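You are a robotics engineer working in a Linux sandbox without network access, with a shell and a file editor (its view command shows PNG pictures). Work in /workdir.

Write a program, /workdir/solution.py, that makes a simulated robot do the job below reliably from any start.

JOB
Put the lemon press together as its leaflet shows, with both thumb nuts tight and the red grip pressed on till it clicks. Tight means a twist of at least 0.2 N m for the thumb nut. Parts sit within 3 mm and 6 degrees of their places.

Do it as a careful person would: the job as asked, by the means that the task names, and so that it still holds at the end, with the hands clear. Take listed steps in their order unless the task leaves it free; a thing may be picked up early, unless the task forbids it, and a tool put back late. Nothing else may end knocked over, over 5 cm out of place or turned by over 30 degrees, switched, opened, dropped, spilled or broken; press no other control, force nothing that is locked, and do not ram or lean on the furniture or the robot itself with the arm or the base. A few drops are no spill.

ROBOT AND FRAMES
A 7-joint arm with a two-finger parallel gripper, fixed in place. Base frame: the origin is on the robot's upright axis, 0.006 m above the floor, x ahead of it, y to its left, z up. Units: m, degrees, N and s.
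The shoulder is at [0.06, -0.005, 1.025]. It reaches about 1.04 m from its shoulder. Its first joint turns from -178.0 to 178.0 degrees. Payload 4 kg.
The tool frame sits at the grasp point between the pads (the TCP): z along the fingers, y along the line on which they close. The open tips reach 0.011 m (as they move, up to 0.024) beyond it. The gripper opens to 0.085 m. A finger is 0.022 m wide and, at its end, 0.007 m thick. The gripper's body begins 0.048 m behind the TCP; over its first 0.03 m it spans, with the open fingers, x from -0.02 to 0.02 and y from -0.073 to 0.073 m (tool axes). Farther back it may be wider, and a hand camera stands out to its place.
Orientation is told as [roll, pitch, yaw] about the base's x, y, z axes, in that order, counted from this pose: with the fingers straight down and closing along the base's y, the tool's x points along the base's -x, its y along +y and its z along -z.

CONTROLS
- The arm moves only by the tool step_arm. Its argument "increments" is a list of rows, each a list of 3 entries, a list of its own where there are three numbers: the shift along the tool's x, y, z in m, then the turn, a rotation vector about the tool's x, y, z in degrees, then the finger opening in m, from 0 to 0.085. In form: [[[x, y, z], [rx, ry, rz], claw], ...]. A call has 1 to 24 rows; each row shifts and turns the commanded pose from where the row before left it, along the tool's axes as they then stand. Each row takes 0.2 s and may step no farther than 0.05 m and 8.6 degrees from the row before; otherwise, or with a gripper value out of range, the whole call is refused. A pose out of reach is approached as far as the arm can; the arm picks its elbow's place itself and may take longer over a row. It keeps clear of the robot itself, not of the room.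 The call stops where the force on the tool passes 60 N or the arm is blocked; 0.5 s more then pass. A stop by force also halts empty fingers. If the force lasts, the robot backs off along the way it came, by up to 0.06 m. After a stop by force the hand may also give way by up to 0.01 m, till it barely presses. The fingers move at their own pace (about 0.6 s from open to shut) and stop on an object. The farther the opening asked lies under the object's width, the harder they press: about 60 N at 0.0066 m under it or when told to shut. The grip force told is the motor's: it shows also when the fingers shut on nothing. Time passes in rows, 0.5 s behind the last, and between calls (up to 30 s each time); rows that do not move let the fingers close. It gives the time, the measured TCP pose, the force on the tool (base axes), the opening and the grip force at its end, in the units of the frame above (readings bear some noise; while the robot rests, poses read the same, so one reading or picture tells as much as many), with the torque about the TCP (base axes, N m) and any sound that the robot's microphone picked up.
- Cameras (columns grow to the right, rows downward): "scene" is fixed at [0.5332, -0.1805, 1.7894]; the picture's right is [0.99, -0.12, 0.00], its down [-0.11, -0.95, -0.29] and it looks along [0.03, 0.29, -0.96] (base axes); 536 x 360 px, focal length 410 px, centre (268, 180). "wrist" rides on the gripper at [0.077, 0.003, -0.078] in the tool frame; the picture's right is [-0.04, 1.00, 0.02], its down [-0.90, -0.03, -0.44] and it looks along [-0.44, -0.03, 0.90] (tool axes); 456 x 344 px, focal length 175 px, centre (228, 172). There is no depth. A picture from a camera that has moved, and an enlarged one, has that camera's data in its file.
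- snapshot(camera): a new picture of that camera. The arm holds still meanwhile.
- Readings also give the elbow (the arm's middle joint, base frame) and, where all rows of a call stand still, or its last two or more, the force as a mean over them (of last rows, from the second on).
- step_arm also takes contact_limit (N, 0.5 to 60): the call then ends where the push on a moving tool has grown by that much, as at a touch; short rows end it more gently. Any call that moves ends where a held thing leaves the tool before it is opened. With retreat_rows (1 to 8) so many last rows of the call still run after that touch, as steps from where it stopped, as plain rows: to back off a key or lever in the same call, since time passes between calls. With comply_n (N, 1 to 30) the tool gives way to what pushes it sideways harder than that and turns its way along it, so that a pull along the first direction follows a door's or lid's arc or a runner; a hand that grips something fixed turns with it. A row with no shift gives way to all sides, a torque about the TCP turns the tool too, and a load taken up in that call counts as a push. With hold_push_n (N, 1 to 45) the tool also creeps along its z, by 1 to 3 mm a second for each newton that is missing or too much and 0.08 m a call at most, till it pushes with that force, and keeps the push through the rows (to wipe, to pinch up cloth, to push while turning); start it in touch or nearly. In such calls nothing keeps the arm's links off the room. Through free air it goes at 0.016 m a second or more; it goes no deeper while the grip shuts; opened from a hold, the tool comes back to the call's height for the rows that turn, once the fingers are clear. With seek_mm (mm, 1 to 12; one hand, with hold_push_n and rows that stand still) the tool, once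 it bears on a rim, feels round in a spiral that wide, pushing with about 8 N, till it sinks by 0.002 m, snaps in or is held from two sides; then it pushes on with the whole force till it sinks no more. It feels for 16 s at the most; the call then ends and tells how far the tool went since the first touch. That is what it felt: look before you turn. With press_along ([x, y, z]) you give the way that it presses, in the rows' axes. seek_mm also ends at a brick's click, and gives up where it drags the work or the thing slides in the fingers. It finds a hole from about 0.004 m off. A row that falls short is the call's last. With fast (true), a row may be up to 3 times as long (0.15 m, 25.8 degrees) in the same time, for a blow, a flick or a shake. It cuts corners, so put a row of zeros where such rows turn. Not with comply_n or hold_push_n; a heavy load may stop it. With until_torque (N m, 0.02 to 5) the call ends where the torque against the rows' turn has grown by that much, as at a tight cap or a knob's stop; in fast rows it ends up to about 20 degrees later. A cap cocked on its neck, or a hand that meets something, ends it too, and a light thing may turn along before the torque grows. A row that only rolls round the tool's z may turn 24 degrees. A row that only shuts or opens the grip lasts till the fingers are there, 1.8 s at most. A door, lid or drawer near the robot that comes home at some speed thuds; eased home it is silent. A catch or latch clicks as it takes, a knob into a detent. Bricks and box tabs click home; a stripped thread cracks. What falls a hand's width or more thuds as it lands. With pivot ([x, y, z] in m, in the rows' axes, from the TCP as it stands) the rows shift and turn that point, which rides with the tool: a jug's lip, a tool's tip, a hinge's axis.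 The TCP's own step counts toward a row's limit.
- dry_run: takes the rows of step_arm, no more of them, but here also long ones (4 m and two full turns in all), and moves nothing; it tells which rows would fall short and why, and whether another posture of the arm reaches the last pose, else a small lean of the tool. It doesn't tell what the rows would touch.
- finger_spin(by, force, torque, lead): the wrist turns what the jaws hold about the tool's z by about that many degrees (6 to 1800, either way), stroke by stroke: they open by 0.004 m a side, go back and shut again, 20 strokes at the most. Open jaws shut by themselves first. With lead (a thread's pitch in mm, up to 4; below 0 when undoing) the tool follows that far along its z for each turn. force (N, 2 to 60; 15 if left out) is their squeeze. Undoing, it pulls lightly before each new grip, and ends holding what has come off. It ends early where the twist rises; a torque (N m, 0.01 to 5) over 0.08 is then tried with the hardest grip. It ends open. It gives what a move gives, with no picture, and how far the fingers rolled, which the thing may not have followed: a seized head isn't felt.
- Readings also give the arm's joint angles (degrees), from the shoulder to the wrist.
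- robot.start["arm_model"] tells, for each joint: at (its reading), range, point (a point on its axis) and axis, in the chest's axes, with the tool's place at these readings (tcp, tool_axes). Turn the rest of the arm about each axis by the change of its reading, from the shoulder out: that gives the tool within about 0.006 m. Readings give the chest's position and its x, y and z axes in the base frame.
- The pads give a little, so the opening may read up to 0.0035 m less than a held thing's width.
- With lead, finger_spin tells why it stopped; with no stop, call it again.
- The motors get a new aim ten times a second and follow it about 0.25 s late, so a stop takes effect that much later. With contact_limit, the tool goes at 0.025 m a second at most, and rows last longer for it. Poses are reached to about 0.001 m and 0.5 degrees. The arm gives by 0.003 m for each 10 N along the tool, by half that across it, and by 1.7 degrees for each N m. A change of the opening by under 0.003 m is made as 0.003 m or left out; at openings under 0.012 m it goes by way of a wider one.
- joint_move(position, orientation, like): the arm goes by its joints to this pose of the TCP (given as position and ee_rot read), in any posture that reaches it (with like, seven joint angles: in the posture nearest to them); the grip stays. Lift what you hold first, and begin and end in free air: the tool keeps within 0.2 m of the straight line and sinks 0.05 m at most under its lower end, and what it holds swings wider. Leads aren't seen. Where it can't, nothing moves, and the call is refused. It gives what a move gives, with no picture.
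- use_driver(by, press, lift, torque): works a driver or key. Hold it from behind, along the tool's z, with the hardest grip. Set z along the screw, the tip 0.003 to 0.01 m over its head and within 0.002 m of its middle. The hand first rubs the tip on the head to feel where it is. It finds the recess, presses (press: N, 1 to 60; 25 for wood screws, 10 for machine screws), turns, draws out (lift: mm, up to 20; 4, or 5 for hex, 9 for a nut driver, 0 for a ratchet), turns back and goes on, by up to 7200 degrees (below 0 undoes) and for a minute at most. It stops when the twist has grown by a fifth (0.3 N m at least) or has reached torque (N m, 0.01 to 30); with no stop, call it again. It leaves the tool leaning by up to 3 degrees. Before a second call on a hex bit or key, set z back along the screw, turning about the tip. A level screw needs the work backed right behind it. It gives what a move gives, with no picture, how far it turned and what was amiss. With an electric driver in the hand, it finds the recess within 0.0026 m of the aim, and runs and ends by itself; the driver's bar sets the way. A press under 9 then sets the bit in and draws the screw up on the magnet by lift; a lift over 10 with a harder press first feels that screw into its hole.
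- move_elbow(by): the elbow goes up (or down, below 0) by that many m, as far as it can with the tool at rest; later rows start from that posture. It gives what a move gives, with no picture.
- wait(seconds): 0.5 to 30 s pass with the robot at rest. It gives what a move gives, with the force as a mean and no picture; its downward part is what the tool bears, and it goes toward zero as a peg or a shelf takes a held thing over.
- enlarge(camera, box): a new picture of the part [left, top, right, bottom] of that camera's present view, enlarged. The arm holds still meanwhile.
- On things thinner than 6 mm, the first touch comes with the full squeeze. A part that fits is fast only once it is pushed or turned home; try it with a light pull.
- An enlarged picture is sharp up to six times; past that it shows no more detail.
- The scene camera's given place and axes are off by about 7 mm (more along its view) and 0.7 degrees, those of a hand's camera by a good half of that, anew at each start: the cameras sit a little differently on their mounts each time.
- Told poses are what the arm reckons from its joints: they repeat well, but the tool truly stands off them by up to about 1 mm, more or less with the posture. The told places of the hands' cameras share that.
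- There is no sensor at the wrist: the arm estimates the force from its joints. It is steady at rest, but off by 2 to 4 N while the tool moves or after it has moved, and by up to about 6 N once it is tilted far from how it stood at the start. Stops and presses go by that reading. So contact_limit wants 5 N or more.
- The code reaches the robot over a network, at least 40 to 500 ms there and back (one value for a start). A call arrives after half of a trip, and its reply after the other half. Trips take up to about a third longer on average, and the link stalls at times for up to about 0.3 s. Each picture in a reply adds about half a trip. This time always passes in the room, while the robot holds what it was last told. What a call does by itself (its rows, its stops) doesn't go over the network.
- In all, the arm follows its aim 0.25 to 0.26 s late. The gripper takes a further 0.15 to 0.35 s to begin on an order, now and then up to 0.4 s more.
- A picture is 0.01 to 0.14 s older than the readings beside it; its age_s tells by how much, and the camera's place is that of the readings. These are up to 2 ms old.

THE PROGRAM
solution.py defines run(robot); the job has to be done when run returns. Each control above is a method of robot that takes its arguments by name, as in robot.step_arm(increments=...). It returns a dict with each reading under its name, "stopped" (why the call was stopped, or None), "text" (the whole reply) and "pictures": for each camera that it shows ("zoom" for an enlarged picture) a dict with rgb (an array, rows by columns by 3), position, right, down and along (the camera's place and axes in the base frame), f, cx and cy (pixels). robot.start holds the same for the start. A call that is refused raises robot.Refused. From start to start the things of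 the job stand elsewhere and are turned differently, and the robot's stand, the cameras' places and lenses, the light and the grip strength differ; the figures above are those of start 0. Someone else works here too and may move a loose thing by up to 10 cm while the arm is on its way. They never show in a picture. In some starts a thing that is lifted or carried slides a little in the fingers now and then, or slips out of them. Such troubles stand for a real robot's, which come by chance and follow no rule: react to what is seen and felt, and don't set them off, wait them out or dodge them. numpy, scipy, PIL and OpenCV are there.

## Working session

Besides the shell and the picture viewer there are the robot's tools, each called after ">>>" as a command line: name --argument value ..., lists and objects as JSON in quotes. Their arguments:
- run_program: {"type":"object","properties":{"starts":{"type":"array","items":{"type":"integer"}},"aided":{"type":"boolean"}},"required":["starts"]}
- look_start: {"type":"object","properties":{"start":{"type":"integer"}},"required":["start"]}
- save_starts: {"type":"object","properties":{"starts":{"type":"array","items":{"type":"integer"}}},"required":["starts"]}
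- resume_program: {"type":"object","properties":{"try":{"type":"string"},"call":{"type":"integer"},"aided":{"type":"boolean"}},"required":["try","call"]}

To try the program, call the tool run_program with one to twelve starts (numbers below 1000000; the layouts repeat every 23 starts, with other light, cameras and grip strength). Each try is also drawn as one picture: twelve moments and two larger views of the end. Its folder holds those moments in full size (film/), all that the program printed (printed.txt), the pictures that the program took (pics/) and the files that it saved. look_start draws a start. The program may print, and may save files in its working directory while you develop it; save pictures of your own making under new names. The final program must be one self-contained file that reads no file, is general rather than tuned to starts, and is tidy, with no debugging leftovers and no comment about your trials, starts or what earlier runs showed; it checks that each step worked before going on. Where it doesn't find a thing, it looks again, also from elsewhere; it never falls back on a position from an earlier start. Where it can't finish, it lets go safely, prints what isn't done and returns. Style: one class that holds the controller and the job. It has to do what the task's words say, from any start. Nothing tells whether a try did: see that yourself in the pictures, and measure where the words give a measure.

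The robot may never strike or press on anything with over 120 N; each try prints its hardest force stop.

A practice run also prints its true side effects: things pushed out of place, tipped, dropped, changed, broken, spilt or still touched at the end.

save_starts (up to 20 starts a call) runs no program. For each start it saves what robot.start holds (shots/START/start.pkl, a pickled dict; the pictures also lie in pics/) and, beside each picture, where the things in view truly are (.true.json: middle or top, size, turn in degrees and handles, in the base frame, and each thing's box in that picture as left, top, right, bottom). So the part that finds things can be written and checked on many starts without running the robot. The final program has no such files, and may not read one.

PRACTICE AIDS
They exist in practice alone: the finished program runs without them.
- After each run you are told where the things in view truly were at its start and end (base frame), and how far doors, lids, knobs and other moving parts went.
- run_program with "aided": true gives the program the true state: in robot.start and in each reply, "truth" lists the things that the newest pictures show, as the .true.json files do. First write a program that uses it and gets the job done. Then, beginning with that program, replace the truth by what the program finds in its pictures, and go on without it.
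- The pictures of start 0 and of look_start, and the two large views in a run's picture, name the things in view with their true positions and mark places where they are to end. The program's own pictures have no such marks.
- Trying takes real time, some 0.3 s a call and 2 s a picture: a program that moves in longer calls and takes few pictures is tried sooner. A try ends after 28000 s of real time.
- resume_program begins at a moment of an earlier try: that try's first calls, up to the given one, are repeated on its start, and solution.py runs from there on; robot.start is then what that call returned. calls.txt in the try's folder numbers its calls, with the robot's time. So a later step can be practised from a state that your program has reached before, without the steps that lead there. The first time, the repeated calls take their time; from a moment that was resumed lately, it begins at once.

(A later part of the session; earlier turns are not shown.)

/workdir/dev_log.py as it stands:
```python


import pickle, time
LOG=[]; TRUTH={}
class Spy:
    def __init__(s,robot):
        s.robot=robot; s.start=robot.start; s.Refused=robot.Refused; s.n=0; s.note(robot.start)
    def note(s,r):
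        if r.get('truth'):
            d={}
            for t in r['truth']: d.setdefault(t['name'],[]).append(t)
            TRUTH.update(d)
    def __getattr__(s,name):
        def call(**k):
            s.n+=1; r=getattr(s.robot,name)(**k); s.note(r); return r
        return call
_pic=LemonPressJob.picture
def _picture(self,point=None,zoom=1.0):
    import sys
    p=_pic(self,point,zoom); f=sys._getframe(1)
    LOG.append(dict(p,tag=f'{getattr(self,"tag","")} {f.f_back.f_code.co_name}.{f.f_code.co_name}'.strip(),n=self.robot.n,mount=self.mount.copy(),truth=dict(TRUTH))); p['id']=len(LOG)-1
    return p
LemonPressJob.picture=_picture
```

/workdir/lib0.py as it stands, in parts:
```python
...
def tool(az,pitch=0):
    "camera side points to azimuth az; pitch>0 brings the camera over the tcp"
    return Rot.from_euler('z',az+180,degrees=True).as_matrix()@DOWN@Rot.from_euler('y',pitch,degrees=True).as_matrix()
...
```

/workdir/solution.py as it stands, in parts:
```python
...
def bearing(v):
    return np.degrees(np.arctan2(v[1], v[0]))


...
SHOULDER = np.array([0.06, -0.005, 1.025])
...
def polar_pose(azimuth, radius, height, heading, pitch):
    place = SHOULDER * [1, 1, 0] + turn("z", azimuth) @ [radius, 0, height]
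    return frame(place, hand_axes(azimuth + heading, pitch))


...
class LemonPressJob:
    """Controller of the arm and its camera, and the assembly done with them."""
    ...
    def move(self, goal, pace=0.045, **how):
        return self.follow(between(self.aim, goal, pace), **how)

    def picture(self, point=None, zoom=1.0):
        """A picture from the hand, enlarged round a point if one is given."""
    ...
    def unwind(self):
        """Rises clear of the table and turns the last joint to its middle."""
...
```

View /workdir/pics/m.png

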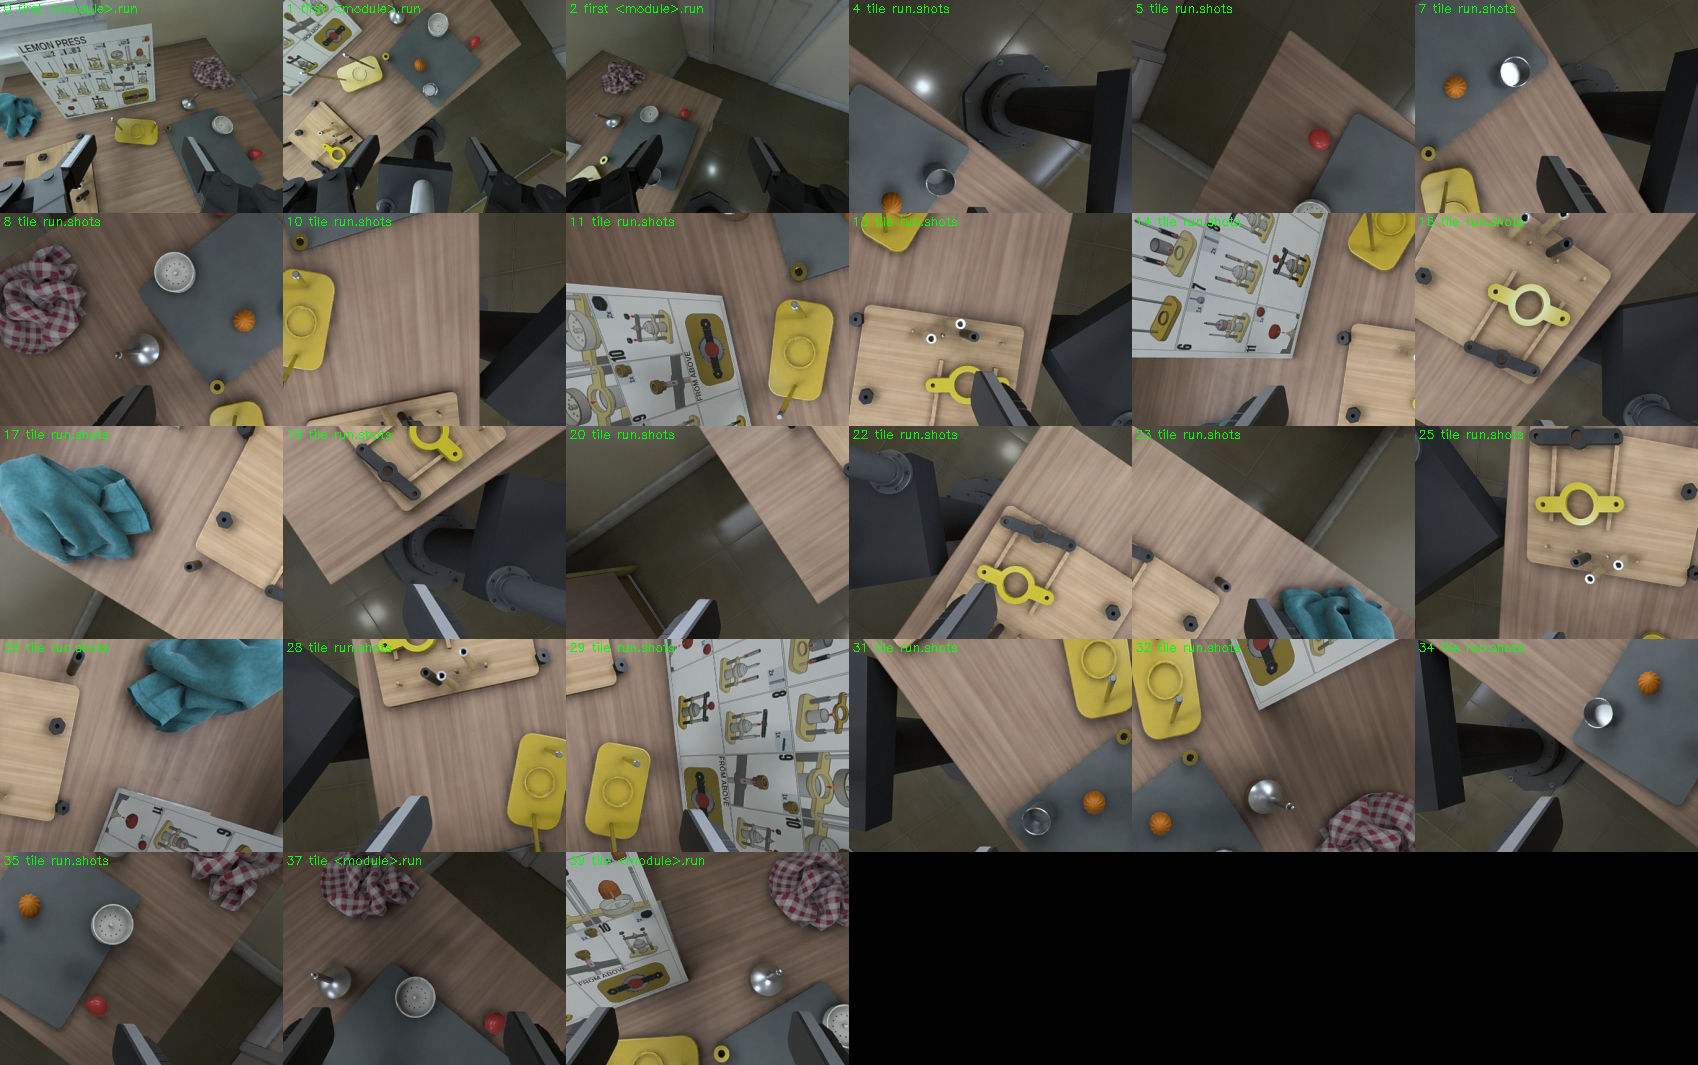

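```bash
cd /workdir
cat > dev_survey.py <<'E'
def run(robot):
    j=LemonPressJob(Spy(robot)); j.unwind()
    def go(*a):
        ok=j.move(polar_pose(*a))
        if not ok: print(a,ok,j.reply['joint angles'],j.reply['time'])
    j.tag='first'
    first=[(25,.55,1.12,0,40),(5,.45,1.12,0,18),(-15,.55,1.12,0,40)]
    for a in first: go(*a); j.picture()
    b=np.array(TRUTH['lemon press base'][0]['centre']); az=bearing(b-SHOULDER)
    def shots():
        j.tag='wide'; j.picture(); j.tag='tile'
        e=(j.tool@j.camera)[:3,3]; a=bearing(e-SHOULDER)
        for r in (.41,.75): j.picture(polar_pose(a,r,.75,0,0)[:3,3],2)
    for i,d in enumerate((-42,-20,2,24,46)):
        pt=(18,6)[i%2]; go(az+d+6,.55,1.08,-90,pt); shots()
    for i,d in enumerate((55,35,13,-9,-31)):
        pt=(6,18)[i%2]; go(az+d-6,.55,1.08,90,pt); shots()
    for d in (-32,-12):
        go(az+d,.68,1.08,0,32); j.tag='wide'; j.picture(); j.tag='tile'; j.picture(polar_pose(az+d,.8,.75,0,0)[:3,3],2)
    pickle.dump(LOG,open('log.pkl','wb'))
E
cat src/*.py dev_log.py dev_survey.py > solution.py; df -h /workdir | tail -1
```

```text
/dev/vda        252G  1.6G   80G   2% /
```

>>> run_program --starts '[0,2,3,4,5,6,7,8,9,10,11]' --aided true

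```text
start 0: the program ran to its end; ended at 43 s after 54 calls; force stops 0; side effects: none; picture: runs/007_start0/film.png
truly, at the start (base frame, m): lemon press base middle [0.612, 0.175, 0.827], turned 93.0 degrees; steel beaker middle [0.684, -0.071, 0.77], turned -67.0 degrees; short sleeve middle [0.206, 0.314, 0.763], turned 92.0 degrees; short sleeve middle [0.499, 0.335, 0.763], turned 41.0 degrees; ring bridge middle [0.277, 0.37, 0.757], turned 26.0 degrees; pip strainer middle [0.764, -0.189, 0.757], turned 22.0 degrees; reamer cone middle [0.764, -0.03, 0.763], turned 10.0 degrees; domed plunger middle [0.857, 0.009, 0.803], turned -60.0 degrees; long sleeve middle [0.397, 0.311, 0.785], turned 164.0 degrees; long sleeve middle [0.466, 0.361, 0.785], turned -30.0 degrees; crossbar middle [0.253, 0.448, 0.758], turned -145.0 degrees; guide bush middle [0.909, 0.091, 0.743], turned 138.0 degrees; thumb nut middle [0.486, 0.555, 0.742], turned -22.0 degrees; thumb nut middle [0.489, 0.426, 0.753], turned 97.0 degrees; palm grip middle [0.842, -0.163, 0.759], turned -77.0 degrees
truly, at the end (base frame, m): lemon press base middle [0.612, 0.175, 0.827], turned 93.0 degrees; steel beaker middle [0.684, -0.071, 0.77], turned -67.0 degrees; short sleeve middle [0.206, 0.314, 0.763], turned 92.0 degrees; short sleeve middle [0.499, 0.335, 0.763], turned 41.0 degrees; ring bridge middle [0.277, 0.37, 0.757], turned 26.0 degrees; pip strainer middle [0.764, -0.189, 0.757], turned 22.0 degrees; reamer cone middle [0.764, -0.03, 0.763], turned 10.0 degrees; domed plunger middle [0.857, 0.009, 0.803], turned -60.0 degrees; long sleeve middle [0.397, 0.311, 0.785], turned 164.0 degrees; long sleeve middle [0.466, 0.361, 0.785], turned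 -30.0 degrees; crossbar middle [0.253, 0.448, 0.758], turned -145.0 degrees; guide bush middle [0.909, 0.091, 0.743], turned 138.0 degrees; thumb nut middle [0.486, 0.555, 0.742], turned -22.0 degrees; thumb nut middle [0.489, 0.426, 0.753], turned 97.0 degrees; palm grip middle [0.842, -0.163, 0.759], turned -77.0 degrees; draining board middle [0.781, -0.068, 0.739], turned -58.0 degrees

start 2: the program ran to its end; ended at 49 s after 54 calls; force stops 0; side effects: none; picture: runs/007_start2/film.png
truly, at the start (base frame, m): lemon press base middle [0.586, 0.112, 0.829], turned -106.0 degrees; steel beaker middle [0.651, -0.085, 0.774], turned 61.0 degrees; short sleeve middle [0.282, 0.279, 0.777], turned -57.0 degrees; short sleeve middle [0.487, 0.31, 0.766], turned -131.0 degrees; ring bridge middle [0.292, 0.377, 0.76], turned -162.0 degrees; pip strainer middle [0.694, -0.174, 0.761], turned 131.0 degrees; reamer cone middle [0.781, -0.085, 0.767], turned 139.0 degrees; domed plunger middle [0.837, 0.011, 0.807], turned -163.0 degrees; long sleeve middle [0.387, 0.321, 0.788], turned -33.0 degrees; long sleeve middle [0.438, 0.374, 0.788], turned -136.0 degrees; crossbar middle [0.26, 0.436, 0.761], turned 23.0 degrees; guide bush middle [0.417, 0.537, 0.758], turned -127.0 degrees; thumb nut middle [0.722, 0.065, 0.757], turned -147.0 degrees; thumb nut middle [0.554, 0.442, 0.744], turned 112.0 degrees; palm grip middle [0.938, -0.162, 0.754], turned 64.0 degrees; peg board middle [0.357, 0.387, 0.75], turned -52.0 degrees
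truly, at the end (base frame, m): lemon press base middle [0.586, 0.112, 0.829], turned -106.0 degrees; steel beaker middle [0.651, -0.085, 0.774], turned 61.0 degrees; short sleeve middle [0.282, 0.279, 0.777], turned -57.0 degrees; short sleeve middle [0.487, 0.31, 0.766], turned -131.0 degrees; ring bridge middle [0.292, 0.377, 0.76], turned -162.0 degrees; pip strainer middle [0.694, -0.174, 0.761], turned 131.0 degrees; reamer cone middle [0.781, -0.085, 0.767], turned 139.0 degrees; domed plunger middle [0.837, 0.011, 0.807], turned -163.0 degrees; long sleeve middle [0.387, 0.321, 0.788], turned -33.0 degrees; long sleeve middle [0.438, 0.374, 0.788], turned -136.0 degrees; crossbar middle [0.26, 0.436, 0.761], turned 23.0 degrees; thumb nut middle [0.722, 0.065, 0.757], turned -147.0 degrees; thumb nut middle [0.554, 0.442, 0.744], turned 112.0 degrees; palm grip middle [0.938, -0.162, 0.754], turned 64.0 degrees; draining board middle [0.736, -0.093, 0.743], turned -45.0 degrees

start 3: the program ran to its end; ended at 55 s after 54 calls; force stops 0; side effects: none; picture: runs/007_start3/film.png
truly, at the start (base frame, m): lemon press base middle [0.484, 0.202, 0.824], turned -112.0 degrees; steel beaker middle [0.637, -0.098, 0.769], turned -170.0 degrees; short sleeve middle [0.526, 0.398, 0.762], turned 60.0 degrees; short sleeve middle [0.432, 0.314, 0.762], turned -139.0 degrees; ring bridge middle [0.251, 0.362, 0.756], turned -151.0 degrees; pip strainer middle [0.699, -0.155, 0.756], turned 67.0 degrees; reamer cone middle [0.752, -0.022, 0.762], turned -49.0 degrees; domed plunger middle [0.829, 0.022, 0.801], turned 159.0 degrees; long sleeve middle [0.338, 0.287, 0.783], turned -68.0 degrees; long sleeve middle [0.36, 0.332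, 0.783], turned -66.0 degrees; crossbar middle [0.192, 0.435, 0.757], turned -176.0 degrees; guide bush middle [0.816, 0.082, 0.754], turned 154.0 degrees; thumb nut middle [0.393, 0.399, 0.752], turned -168.0 degrees; thumb nut middle [0.36, 0.46, 0.752], turned 127.0 degrees; palm grip middle [0.654, 0.005, 0.758], turned -44.0 degrees; peg board middle [0.287, 0.387, 0.746], turned -59.0 degrees
truly, at the end (base frame, m): lemon press base middle [0.484, 0.202, 0.824], turned -112.0 degrees; steel beaker middle [0.637, -0.098, 0.769], turned -170.0 degrees; short sleeve middle [0.526, 0.398, 0.762], turned 60.0 degrees; short sleeve middle [0.432, 0.314, 0.762], turned -139.0 degrees; ring bridge middle [0.251, 0.362, 0.756], turned -151.0 degrees; pip strainer middle [0.699, -0.155, 0.756], turned 67.0 degrees; reamer cone middle [0.752, -0.022, 0.762], turned -49.0 degrees; domed plunger middle [0.829, 0.022, 0.801], turned 159.0 degrees; crossbar middle [0.192, 0.435, 0.757], turned -176.0 degrees; guide bush middle [0.816, 0.082, 0.754], turned 154.0 degrees; thumb nut middle [0.393, 0.399, 0.752], turned -168.0 degrees; thumb nut middle [0.36, 0.46, 0.752], turned 127.0 degrees; palm grip middle [0.654, 0.005, 0.758], turned -44.0 degrees; lemon press leaflet middle [0.731, 0.398, 0.866], turned -53.0 degrees; draining board middle [0.72, -0.031, 0.739], turned -37.0 degrees

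start 4: the program ran to its end; ended at 51 s after 54 calls; force stops 0; side effects: none; picture: runs/007_start4/film.png
truly, at the start (base frame, m): lemon press base middle [0.5, 0.227, 0.828], turned 50.0 degrees; steel beaker middle [0.58, -0.007, 0.773], turned -72.0 degrees; short sleeve middle [0.356, 0.387, 0.764], turned 80.0 degrees; short sleeve middle [0.382, 0.448, 0.776], turned -22.0 degrees; ring bridge middle [0.19, 0.48, 0.758], turned -136.0 degrees; pip strainer middle [0.676, -0.108, 0.759], turned 30.0 degrees; reamer cone middle [0.778, -0.055, 0.761], turned -47.0 degrees; domed plunger middle [0.799, 0.133, 0.805], turned -117.0 degrees; long sleeve middle [0.321, 0.403, 0.787], turned 178.0 degrees; long sleeve middle [0.288, 0.388, 0.787], turned 83.0 degrees; crossbar middle [0.165, 0.546, 0.759], turned 42.0 degrees; guide bush middle [0.373, 0.502, 0.757], turned 90.0 degrees; thumb nut middle [0.326, 0.626, 0.755], turned -121.0 degrees; thumb nut middle [0.759, 0.179, 0.755], turned 135.0 degrees; palm grip middle [0.708, 0.058, 0.762], turned 18.0 degrees; draining board middle [0.681, 0.045, 0.741], turned -47.0 degrees
truly, at the end (base frame, m): lemon press base middle [0.5, 0.227, 0.828], turned 50.0 degrees; steel beaker middle [0.58, -0.007, 0.773], turned -72.0 degrees; short sleeve middle [0.356, 0.387, 0.764], turned 80.0 degrees; short sleeve middle [0.382, 0.448, 0.776], turned -22.0 degrees; ring bridge middle [0.19, 0.48, 0.758], turned -136.0 degrees; pip strainer middle [0.676, -0.108, 0.759], turned 30.0 degrees; reamer cone middle [0.778, -0.055, 0.761], turned -47.0 degrees; domed plunger middle [0.799, 0.133, 0.805], turned -117.0 degrees; long sleeve middle [0.321, 0.403, 0.787], turned 178.0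 degrees; crossbar middle [0.165, 0.546, 0.759], turned 42.0 degrees; guide bush middle [0.373, 0.502, 0.757], turned 90.0 degrees; thumb nut middle [0.326, 0.626, 0.755], turned -121.0 degrees; thumb nut middle [0.759, 0.179, 0.755], turned 135.0 degrees; palm grip middle [0.708, 0.058, 0.762], turned 18.0 degrees; lemon press leaflet middle [0.745, 0.421, 0.868], turned -49.0 degrees; draining board middle [0.681, 0.045, 0.741], turned -47.0 degrees

start 5: the program ran to its end; ended at 50 s after 54 calls; force stops 0; side effects: none; picture: runs/007_start5/film.png
truly, at the start (base frame, m): lemon press base middle [0.46, -0.157, 0.821], turned -18.0 degrees; steel beaker middle [0.343, -0.348, 0.767], turned 45.0 degrees; short sleeve middle [0.317, 0.097, 0.771], turned -41.0 degrees; short sleeve middle [0.383, 0.011, 0.739], turned 5.0 degrees; ring bridge middle [0.404, 0.165, 0.754], turned 168.0 degrees; pip strainer middle [0.344, -0.439, 0.754], turned -132.0 degrees; reamer cone middle [0.454, -0.379, 0.761], turned -163.0 degrees; domed plunger middle [0.578, -0.337, 0.799], turned -136.0 degrees; long sleeve middle [0.435, 0.062, 0.781], turned -90.0 degrees; long sleeve middle [0.504, 0.09, 0.781], turned 95.0 degrees; crossbar middle [0.41, 0.266, 0.754], turned 0.0 degrees; guide bush middle [0.648, -0.46, 0.74], turned -39.0 degrees; thumb nut middle [0.575, 0.069, 0.75], turned 48.0 degrees; thumb nut middle [0.61, 0.157, 0.75], turned 81.0 degrees; palm grip middle [0.465, -0.513, 0.757], turned -50.0 degrees; peg board middle [0.458, 0.164, 0.744], turned -92.0 degrees
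truly, at the end (base frame, m): lemon press base middle [0.46, -0.157, 0.821], turned -18.0 degrees; steel beaker middle [0.343, -0.348, 0.767], turned 45.0 degrees; short sleeve middle [0.383, 0.011, 0.739], turned 5.0 degrees; ring bridge middle [0.404, 0.165, 0.754], turned 168.0 degrees; pip strainer middle [0.344, -0.439, 0.754], turned -132.0 degrees; reamer cone middle [0.454, -0.379, 0.761], turned -163.0 degrees; domed plunger middle [0.578, -0.337, 0.799], turned -136.0 degrees; crossbar middle [0.41, 0.266, 0.754], turned 0.0 degrees; guide bush middle [0.648, -0.46, 0.74], turned -39.0 degrees; palm grip middle [0.465, -0.513, 0.757], turned -50.0 degrees; lemon press leaflet middle [0.775, -0.146, 0.864], turned -104.0 degrees; draining board middle [0.44, -0.416, 0.737], turned -94.0 degrees; napkin middle [0.756, -0.638, 0.75], its own corners [[0.662, -0.678, 0.731], [0.701, -0.566, 0.732], [0.724, -0.61, 0.749], [0.859, -0.74, 0.731]], 26% lying open

start 6: the program ran to its end; ended at 56 s after 54 calls; force stops 0; side effects: none; picture: runs/007_start6/film.png
truly, at the start (base frame, m): lemon press base middle [0.659, 0.137, 0.833], turned -170.0 degrees; steel beaker middle [0.664, -0.17, 0.776], turned -175.0 degrees; short sleeve middle [0.402, 0.49, 0.769], turned 69.0 degrees; short sleeve middle [0.461, 0.244, 0.781], turned 23.0 degrees; ring bridge middle [0.359, 0.287, 0.763], turned 41.0 degrees; pip strainer middle [0.75, -0.297, 0.763], turned 135.0 degrees; reamer cone middle [0.753, -0.096, 0.769], turned -88.0 degrees; domed plunger middle [0.951, -0.049, 0.799], turned 129.0 degrees; long sleeve middle [0.415, 0.197, 0.792], turned 112.0 degrees; long sleeve middle [0.502, 0.294, 0.792], turned -79.0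 degrees; crossbar middle [0.304, 0.367, 0.764], turned -164.0 degrees; guide bush middle [0.889, 0.003, 0.749], turned -5.0 degrees; thumb nut middle [0.47, 0.412, 0.759], turned -81.0 degrees; thumb nut middle [0.558, 0.462, 0.747], turned 42.0 degrees; palm grip middle [0.801, -0.126, 0.766], turned -34.0 degrees; peg board middle [0.399, 0.32, 0.753], turned -57.0 degrees
truly, at the end (base frame, m): lemon press base middle [0.659, 0.137, 0.833], turned -170.0 degrees; steel beaker middle [0.664, -0.17, 0.776], turned -175.0 degrees; short sleeve middle [0.402, 0.49, 0.769], turned 69.0 degrees; short sleeve middle [0.461, 0.244, 0.781], turned 23.0 degrees; ring bridge middle [0.359, 0.287, 0.763], turned 41.0 degrees; pip strainer middle [0.75, -0.297, 0.763], turned 135.0 degrees; reamer cone middle [0.753, -0.096, 0.769], turned -88.0 degrees; domed plunger middle [0.951, -0.049, 0.799], turned 129.0 degrees; long sleeve middle [0.415, 0.197, 0.792], turned 112.0 degrees; long sleeve middle [0.502, 0.294, 0.792], turned -79.0 degrees; crossbar middle [0.304, 0.367, 0.764], turned -164.0 degrees; guide bush middle [0.889, 0.003, 0.749], turned -5.0 degrees; thumb nut middle [0.47, 0.412, 0.759], turned -81.0 degrees; thumb nut middle [0.558, 0.462, 0.747], turned 42.0 degrees; palm grip middle [0.801, -0.126, 0.766], turned -34.0 degrees; draining board middle [0.784, -0.165, 0.745], turned -49.0 degrees

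start 7: the program ran to its end; ended at 55 s after 54 calls; force stops 0; side effects: none; picture: runs/007_start7/film.png
truly, at the start (base frame, m): lemon press base middle [0.487, -0.158, 0.833], turned -48.0 degrees; steel beaker middle [0.419, -0.466, 0.781], turned -26.0 degrees; short sleeve middle [0.469, 0.018, 0.784], turned 90.0 degrees; short sleeve middle [0.294, 0.027, 0.773], turned -32.0 degrees; ring bridge middle [0.406, 0.087, 0.767], turned -162.0 degrees; pip strainer middle [0.379, -0.568, 0.768], turned 12.0 degrees; reamer cone middle [0.558, -0.498, 0.775], turned 159.0 degrees; domed plunger middle [0.646, -0.557, 0.813], turned 16.0 degrees; long sleeve middle [0.387, 0.001, 0.794], turned 145.0 degrees; long sleeve middle [0.532, -0.006, 0.794], turned -52.0 degrees; crossbar middle [0.403, 0.164, 0.768], turned -178.0 degrees; guide bush middle [0.649, -0.456, 0.767], turned 146.0 degrees; thumb nut middle [0.598, 0.064, 0.763], turned 131.0 degrees; thumb nut middle [0.595, 0.127, 0.763], turned -177.0 degrees; palm grip middle [0.452, -0.565, 0.771], turned -10.0 degrees; peg board middle [0.462, 0.079, 0.758], turned -88.0 degrees
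truly, at the end (base frame, m): lemon press base middle [0.487, -0.158, 0.833], turned -48.0 degrees; steel beaker middle [0.419, -0.466, 0.781], turned -26.0 degrees; short sleeve middle [0.469, 0.018, 0.784], turned 90.0 degrees; short sleeve middle [0.294, 0.027, 0.773], turned -32.0 degrees; ring bridge middle [0.406, 0.087, 0.767], turned -162.0 degrees; pip strainer middle [0.379, -0.568, 0.768], turned 12.0 degrees; reamer cone middle [0.558, -0.498, 0.775], turned 159.0 degrees; domed plunger middle [0.646, -0.557, 0.813], turned 16.0 degrees; long sleeve middle [0.387, 0.001, 0.794], turned 145.0 degrees; long sleeve middle [0.532, -0.006, 0.794], turned -52.0 degrees; crossbar middle [0.403, 0.164, 0.768], turned -178.0 degrees; guide bush middle [0.649, -0.456, 0.767], turned 146.0 degrees; palm grip middle [0.452, -0.565, 0.771], turned -10.0 degrees; lemon press leaflet middle [0.794, -0.135, 0.878], turned -83.0 degrees; draining board middle [0.487, -0.514, 0.751], turned -88.0 degrees

start 8: the program ran to its end; ended at 48 s after 54 calls; force stops 0; side effects: none; picture: runs/007_start8/film.png
truly, at the start (base frame, m): lemon press base middle [0.546, 0.296, 0.84], turned 34.0 degrees; steel beaker middle [0.635, 0.004, 0.784], turned -51.0 degrees; short sleeve middle [0.246, 0.256, 0.776], turned -40.0 degrees; short sleeve middle [0.204, 0.303, 0.787], turned 143.0 degrees; ring bridge middle [0.236, 0.435, 0.77], turned -149.0 degrees; pip strainer middle [0.687, -0.168, 0.77], turned 154.0 degrees; reamer cone middle [0.666, 0.064, 0.777], turned -150.0 degrees; domed plunger middle [0.842, 0.035, 0.817], turned -51.0 degrees; long sleeve middle [0.309, 0.362, 0.798], turned 24.0 degrees; long sleeve middle [0.368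, 0.369, 0.798], turned 0.0 degrees; crossbar middle [0.168, 0.49, 0.771], turned -159.0 degrees; guide bush middle [0.762, 0.161, 0.756], turned 22.0 degrees; thumb nut middle [0.471, 0.521, 0.754], turned -40.0 degrees; thumb nut middle [0.44, 0.575, 0.754], turned 99.0 degrees; palm grip middle [0.747, -0.099, 0.773], turned 112.0 degrees; lemon press leaflet middle [0.733, 0.409, 0.879], turned -52.0 degrees
truly, at the end (base frame, m): lemon press base middle [0.546, 0.296, 0.84], turned 34.0 degrees; steel beaker middle [0.635, 0.004, 0.784], turned -51.0 degrees; short sleeve middle [0.246, 0.256, 0.776], turned -40.0 degrees; short sleeve middle [0.204, 0.303, 0.787], turned 143.0 degrees; ring bridge middle [0.236, 0.435, 0.77], turned -149.0 degrees; pip strainer middle [0.687, -0.168, 0.77], turned 154.0 degrees; reamer cone middle [0.666, 0.064, 0.777], turned -150.0 degrees; domed plunger middle [0.842, 0.035, 0.817], turned -51.0 degrees; long sleeve middle [0.309, 0.362, 0.798], turned 24.0 degrees; long sleeve middle [0.368, 0.369, 0.798], turned 0.0 degrees; crossbar middle [0.168, 0.49, 0.771], turned -159.0 degrees; guide bush middle [0.762, 0.161, 0.756], turned 22.0 degrees; thumb nut middle [0.471, 0.521, 0.754], turned -40.0 degrees; thumb nut middle [0.44, 0.575, 0.754], turned 99.0 degrees; palm grip middle [0.747, -0.099, 0.773], turned 112.0 degrees; lemon press leaflet middle [0.733, 0.409, 0.879], turned -52.0 degrees

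start 9: the program ran to its end; ended at 51 s after 54 calls; force stops 0; side effects: none; picture: runs/007_start9/film.png
truly, at the start (base frame, m): lemon press base middle [0.588, -0.118, 0.821], turned -87.0 degrees; steel beaker middle [0.385, -0.414, 0.768], turned 54.0 degrees; short sleeve middle [0.498, -0.022, 0.76], turned 39.0 degrees; short sleeve middle [0.536, 0.05, 0.771], turned -70.0 degrees; ring bridge middle [0.412, 0.129, 0.755], turned -1.0 degrees; pip strainer middle [0.6, -0.626, 0.755], turned 0.0 degrees; reamer cone middle [0.513, -0.576, 0.761], turned -162.0 degrees; domed plunger middle [0.661, -0.523, 0.799], turned 86.0 degrees; long sleeve middle [0.353, 0.058, 0.782], turned 30.0 degrees; long sleeve middle [0.471, 0.051, 0.782], turned 144.0 degrees; crossbar middle [0.399, 0.199, 0.756], turned -162.0 degrees; guide bush middle [0.597, -0.383, 0.753], turned 118.0 degrees; thumb nut middle [0.65, 0.144, 0.74], turned 124.0 degrees; thumb nut middle [0.658, 0.074, 0.74], turned -12.0 degrees; palm grip middle [0.38, -0.567, 0.758], turned -25.0 degrees; peg board middle [0.463, 0.117, 0.746], turned -84.0 degrees
truly, at the end (base frame, m): lemon press base middle [0.588, -0.118, 0.821], turned -87.0 degrees; steel beaker middle [0.385, -0.414, 0.768], turned 54.0 degrees; short sleeve middle [0.498, -0.022, 0.76], turned 39.0 degrees; ring bridge middle [0.412, 0.129, 0.755], turned -1.0 degrees; pip strainer middle [0.6, -0.626, 0.755], turned 0.0 degrees; reamer cone middle [0.513, -0.576, 0.761], turned -162.0 degrees; domed plunger middle [0.661, -0.523, 0.799], turned 86.0 degrees; long sleeve middle [0.353, 0.058, 0.782], turned 30.0 degrees; crossbar middle [0.399, 0.199, 0.756], turned -162.0 degrees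; guide bush middle [0.597, -0.383, 0.753], turned 118.0 degrees; palm grip middle [0.38, -0.567, 0.758], turned -25.0 degrees; lemon press leaflet middle [0.809, -0.218, 0.865], turned -88.0 degrees; draining board middle [0.508, -0.504, 0.738], turned -89.0 degrees

start 10: the program ran to its end; ended at 55 s after 54 calls; force stops 0; side effects: none; picture: runs/007_start10/film.png
truly, at the start (base frame, m): lemon press base middle [0.544, -0.207, 0.839], turned -71.0 degrees; steel beaker middle [0.328, -0.524, 0.785], turned 136.0 degrees; short sleeve middle [0.421, 0.047, 0.787], turned -63.0 degrees; short sleeve middle [0.456, 0.018, 0.787], turned 49.0 degrees; ring bridge middle [0.415, 0.142, 0.77], turned -7.0 degrees; pip strainer middle [0.345, -0.634, 0.771], turned 98.0 degrees; reamer cone middle [0.443, -0.582, 0.778], turned 14.0 degrees; domed plunger middle [0.559, -0.513, 0.817], turned -46.0 degrees; long sleeve middle [0.407, 0.001, 0.798], turned -150.0 degrees; long sleeve middle [0.507, 0.019, 0.798], turned -90.0 degrees; crossbar middle [0.435, 0.219, 0.771], turned -14.0 degrees; guide bush middle [0.594, 0.022, 0.768], turned -65.0 degrees; thumb nut middle [0.61, 0.17, 0.766], turned 29.0 degrees; thumb nut middle [0.581, -0.439, 0.767], turned -176.0 degrees; palm grip middle [0.479, -0.438, 0.774], turned -90.0 degrees; draining board middle [0.431, -0.526, 0.753], turned -82.0 degrees
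truly, at the end (base frame, m): lemon press base middle [0.544, -0.207, 0.839], turned -71.0 degrees; steel beaker middle [0.328, -0.524, 0.785], turned 136.0 degrees; short sleeve middle [0.421, 0.047, 0.787], turned -63.0 degrees; short sleeve middle [0.456, 0.018, 0.787], turned 49.0 degrees; ring bridge middle [0.415, 0.142, 0.77], turned -7.0 degrees; pip strainer middle [0.345, -0.634, 0.771], turned 98.0 degrees; reamer cone middle [0.443, -0.582, 0.778], turned 14.0 degrees; domed plunger middle [0.559, -0.513, 0.817], turned -46.0 degrees; long sleeve middle [0.407, 0.001, 0.798], turned -150.0 degrees; long sleeve middle [0.507, 0.019, 0.798], turned -90.0 degrees; crossbar middle [0.435, 0.219, 0.771], turned -14.0 degrees; guide bush middle [0.594, 0.022, 0.768], turned -65.0 degrees; thumb nut middle [0.61, 0.17, 0.766], turned 29.0 degrees; thumb nut middle [0.581, -0.439, 0.767], turned -176.0 degrees; palm grip middle [0.479, -0.438, 0.774], turned -90.0 degrees; draining board middle [0.431, -0.526, 0.753], turned -82.0 degrees

start 11: the program ran to its end; ended at 50 s after 54 calls; force stops 0; side effects: none; picture: runs/007_start11/film.png
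truly, at the start (base frame, m): lemon press base middle [0.528, -0.118, 0.838], turned -147.0 degrees; steel beaker middle [0.424, -0.433, 0.785], turned -32.0 degrees; short sleeve middle [0.476, 0.05, 0.789], turned -67.0 degrees; short sleeve middle [0.431, 0.018, 0.789], turned -179.0 degrees; ring bridge middle [0.377, 0.139, 0.772], turned -23.0 degrees; pip strainer middle [0.425, -0.547, 0.772], turned 33.0 degrees; reamer cone middle [0.514, -0.606, 0.779], turned -15.0 degrees; domed plunger middle [0.604, -0.411, 0.817], turned -148.0 degrees; long sleeve middle [0.427, 0.046, 0.799], turned -31.0 degrees; long sleeve middle [0.363, 0.016, 0.799], turned 108.0 degrees; crossbar middle [0.378, 0.208, 0.773], turned -1.0 degrees; guide bush middle [0.717, -0.46, 0.759], turned 28.0 degrees; thumb nut middle [0.629, 0.198, 0.757], turned 82.0 degrees; thumb nut middle [0.644, 0.119, 0.757], turned 111.0 degrees; palm grip middle [0.492, -0.433, 0.775], turned 125.0 degrees; draining board middle [0.516, -0.476, 0.755], turned -89.0 degrees
truly, at the end (base frame, m): lemon press base middle [0.528, -0.118, 0.838], turned -147.0 degrees; steel beaker middle [0.424, -0.433, 0.785], turned -32.0 degrees; ring bridge middle [0.377, 0.139, 0.772], turned -23.0 degrees; pip strainer middle [0.425, -0.547, 0.772], turned 33.0 degrees; reamer cone middle [0.514, -0.606, 0.779], turned -15.0 degrees; domed plunger middle [0.604, -0.411, 0.817], turned -148.0 degrees; crossbar middle [0.378, 0.208, 0.773], turned -1.0 degrees; guide bush middle [0.717, -0.46, 0.759], turned 28.0 degrees; thumb nut middle [0.629, 0.198, 0.757], turned 82.0 degrees; thumb nut middle [0.644, 0.119, 0.757], turned 111.0 degrees; palm grip middle [0.492, -0.433, 0.775], turned 125.0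 degrees; lemon press leaflet middle [0.787, -0.13, 0.882], turned -84.0 degrees; draining board middle [0.516, -0.476, 0.755], turned -89.0 degrees
```

```bash
cd /workdir; du -sh runs/*
```

```text
7.3M	runs/002_start4
43M	runs/004_start0
43M	runs/005_start0
45M	runs/005_start2
32M	runs/006_start24
29M	runs/007_start0
30M	runs/007_start10
30M	runs/007_start11
31M	runs/007_start2
29M	runs/007_start3
30M	runs/007_start4
31M	runs/007_start5
31M	runs/007_start6
29M	runs/007_start7
30M	runs/007_start8
30M	runs/007_start9
```

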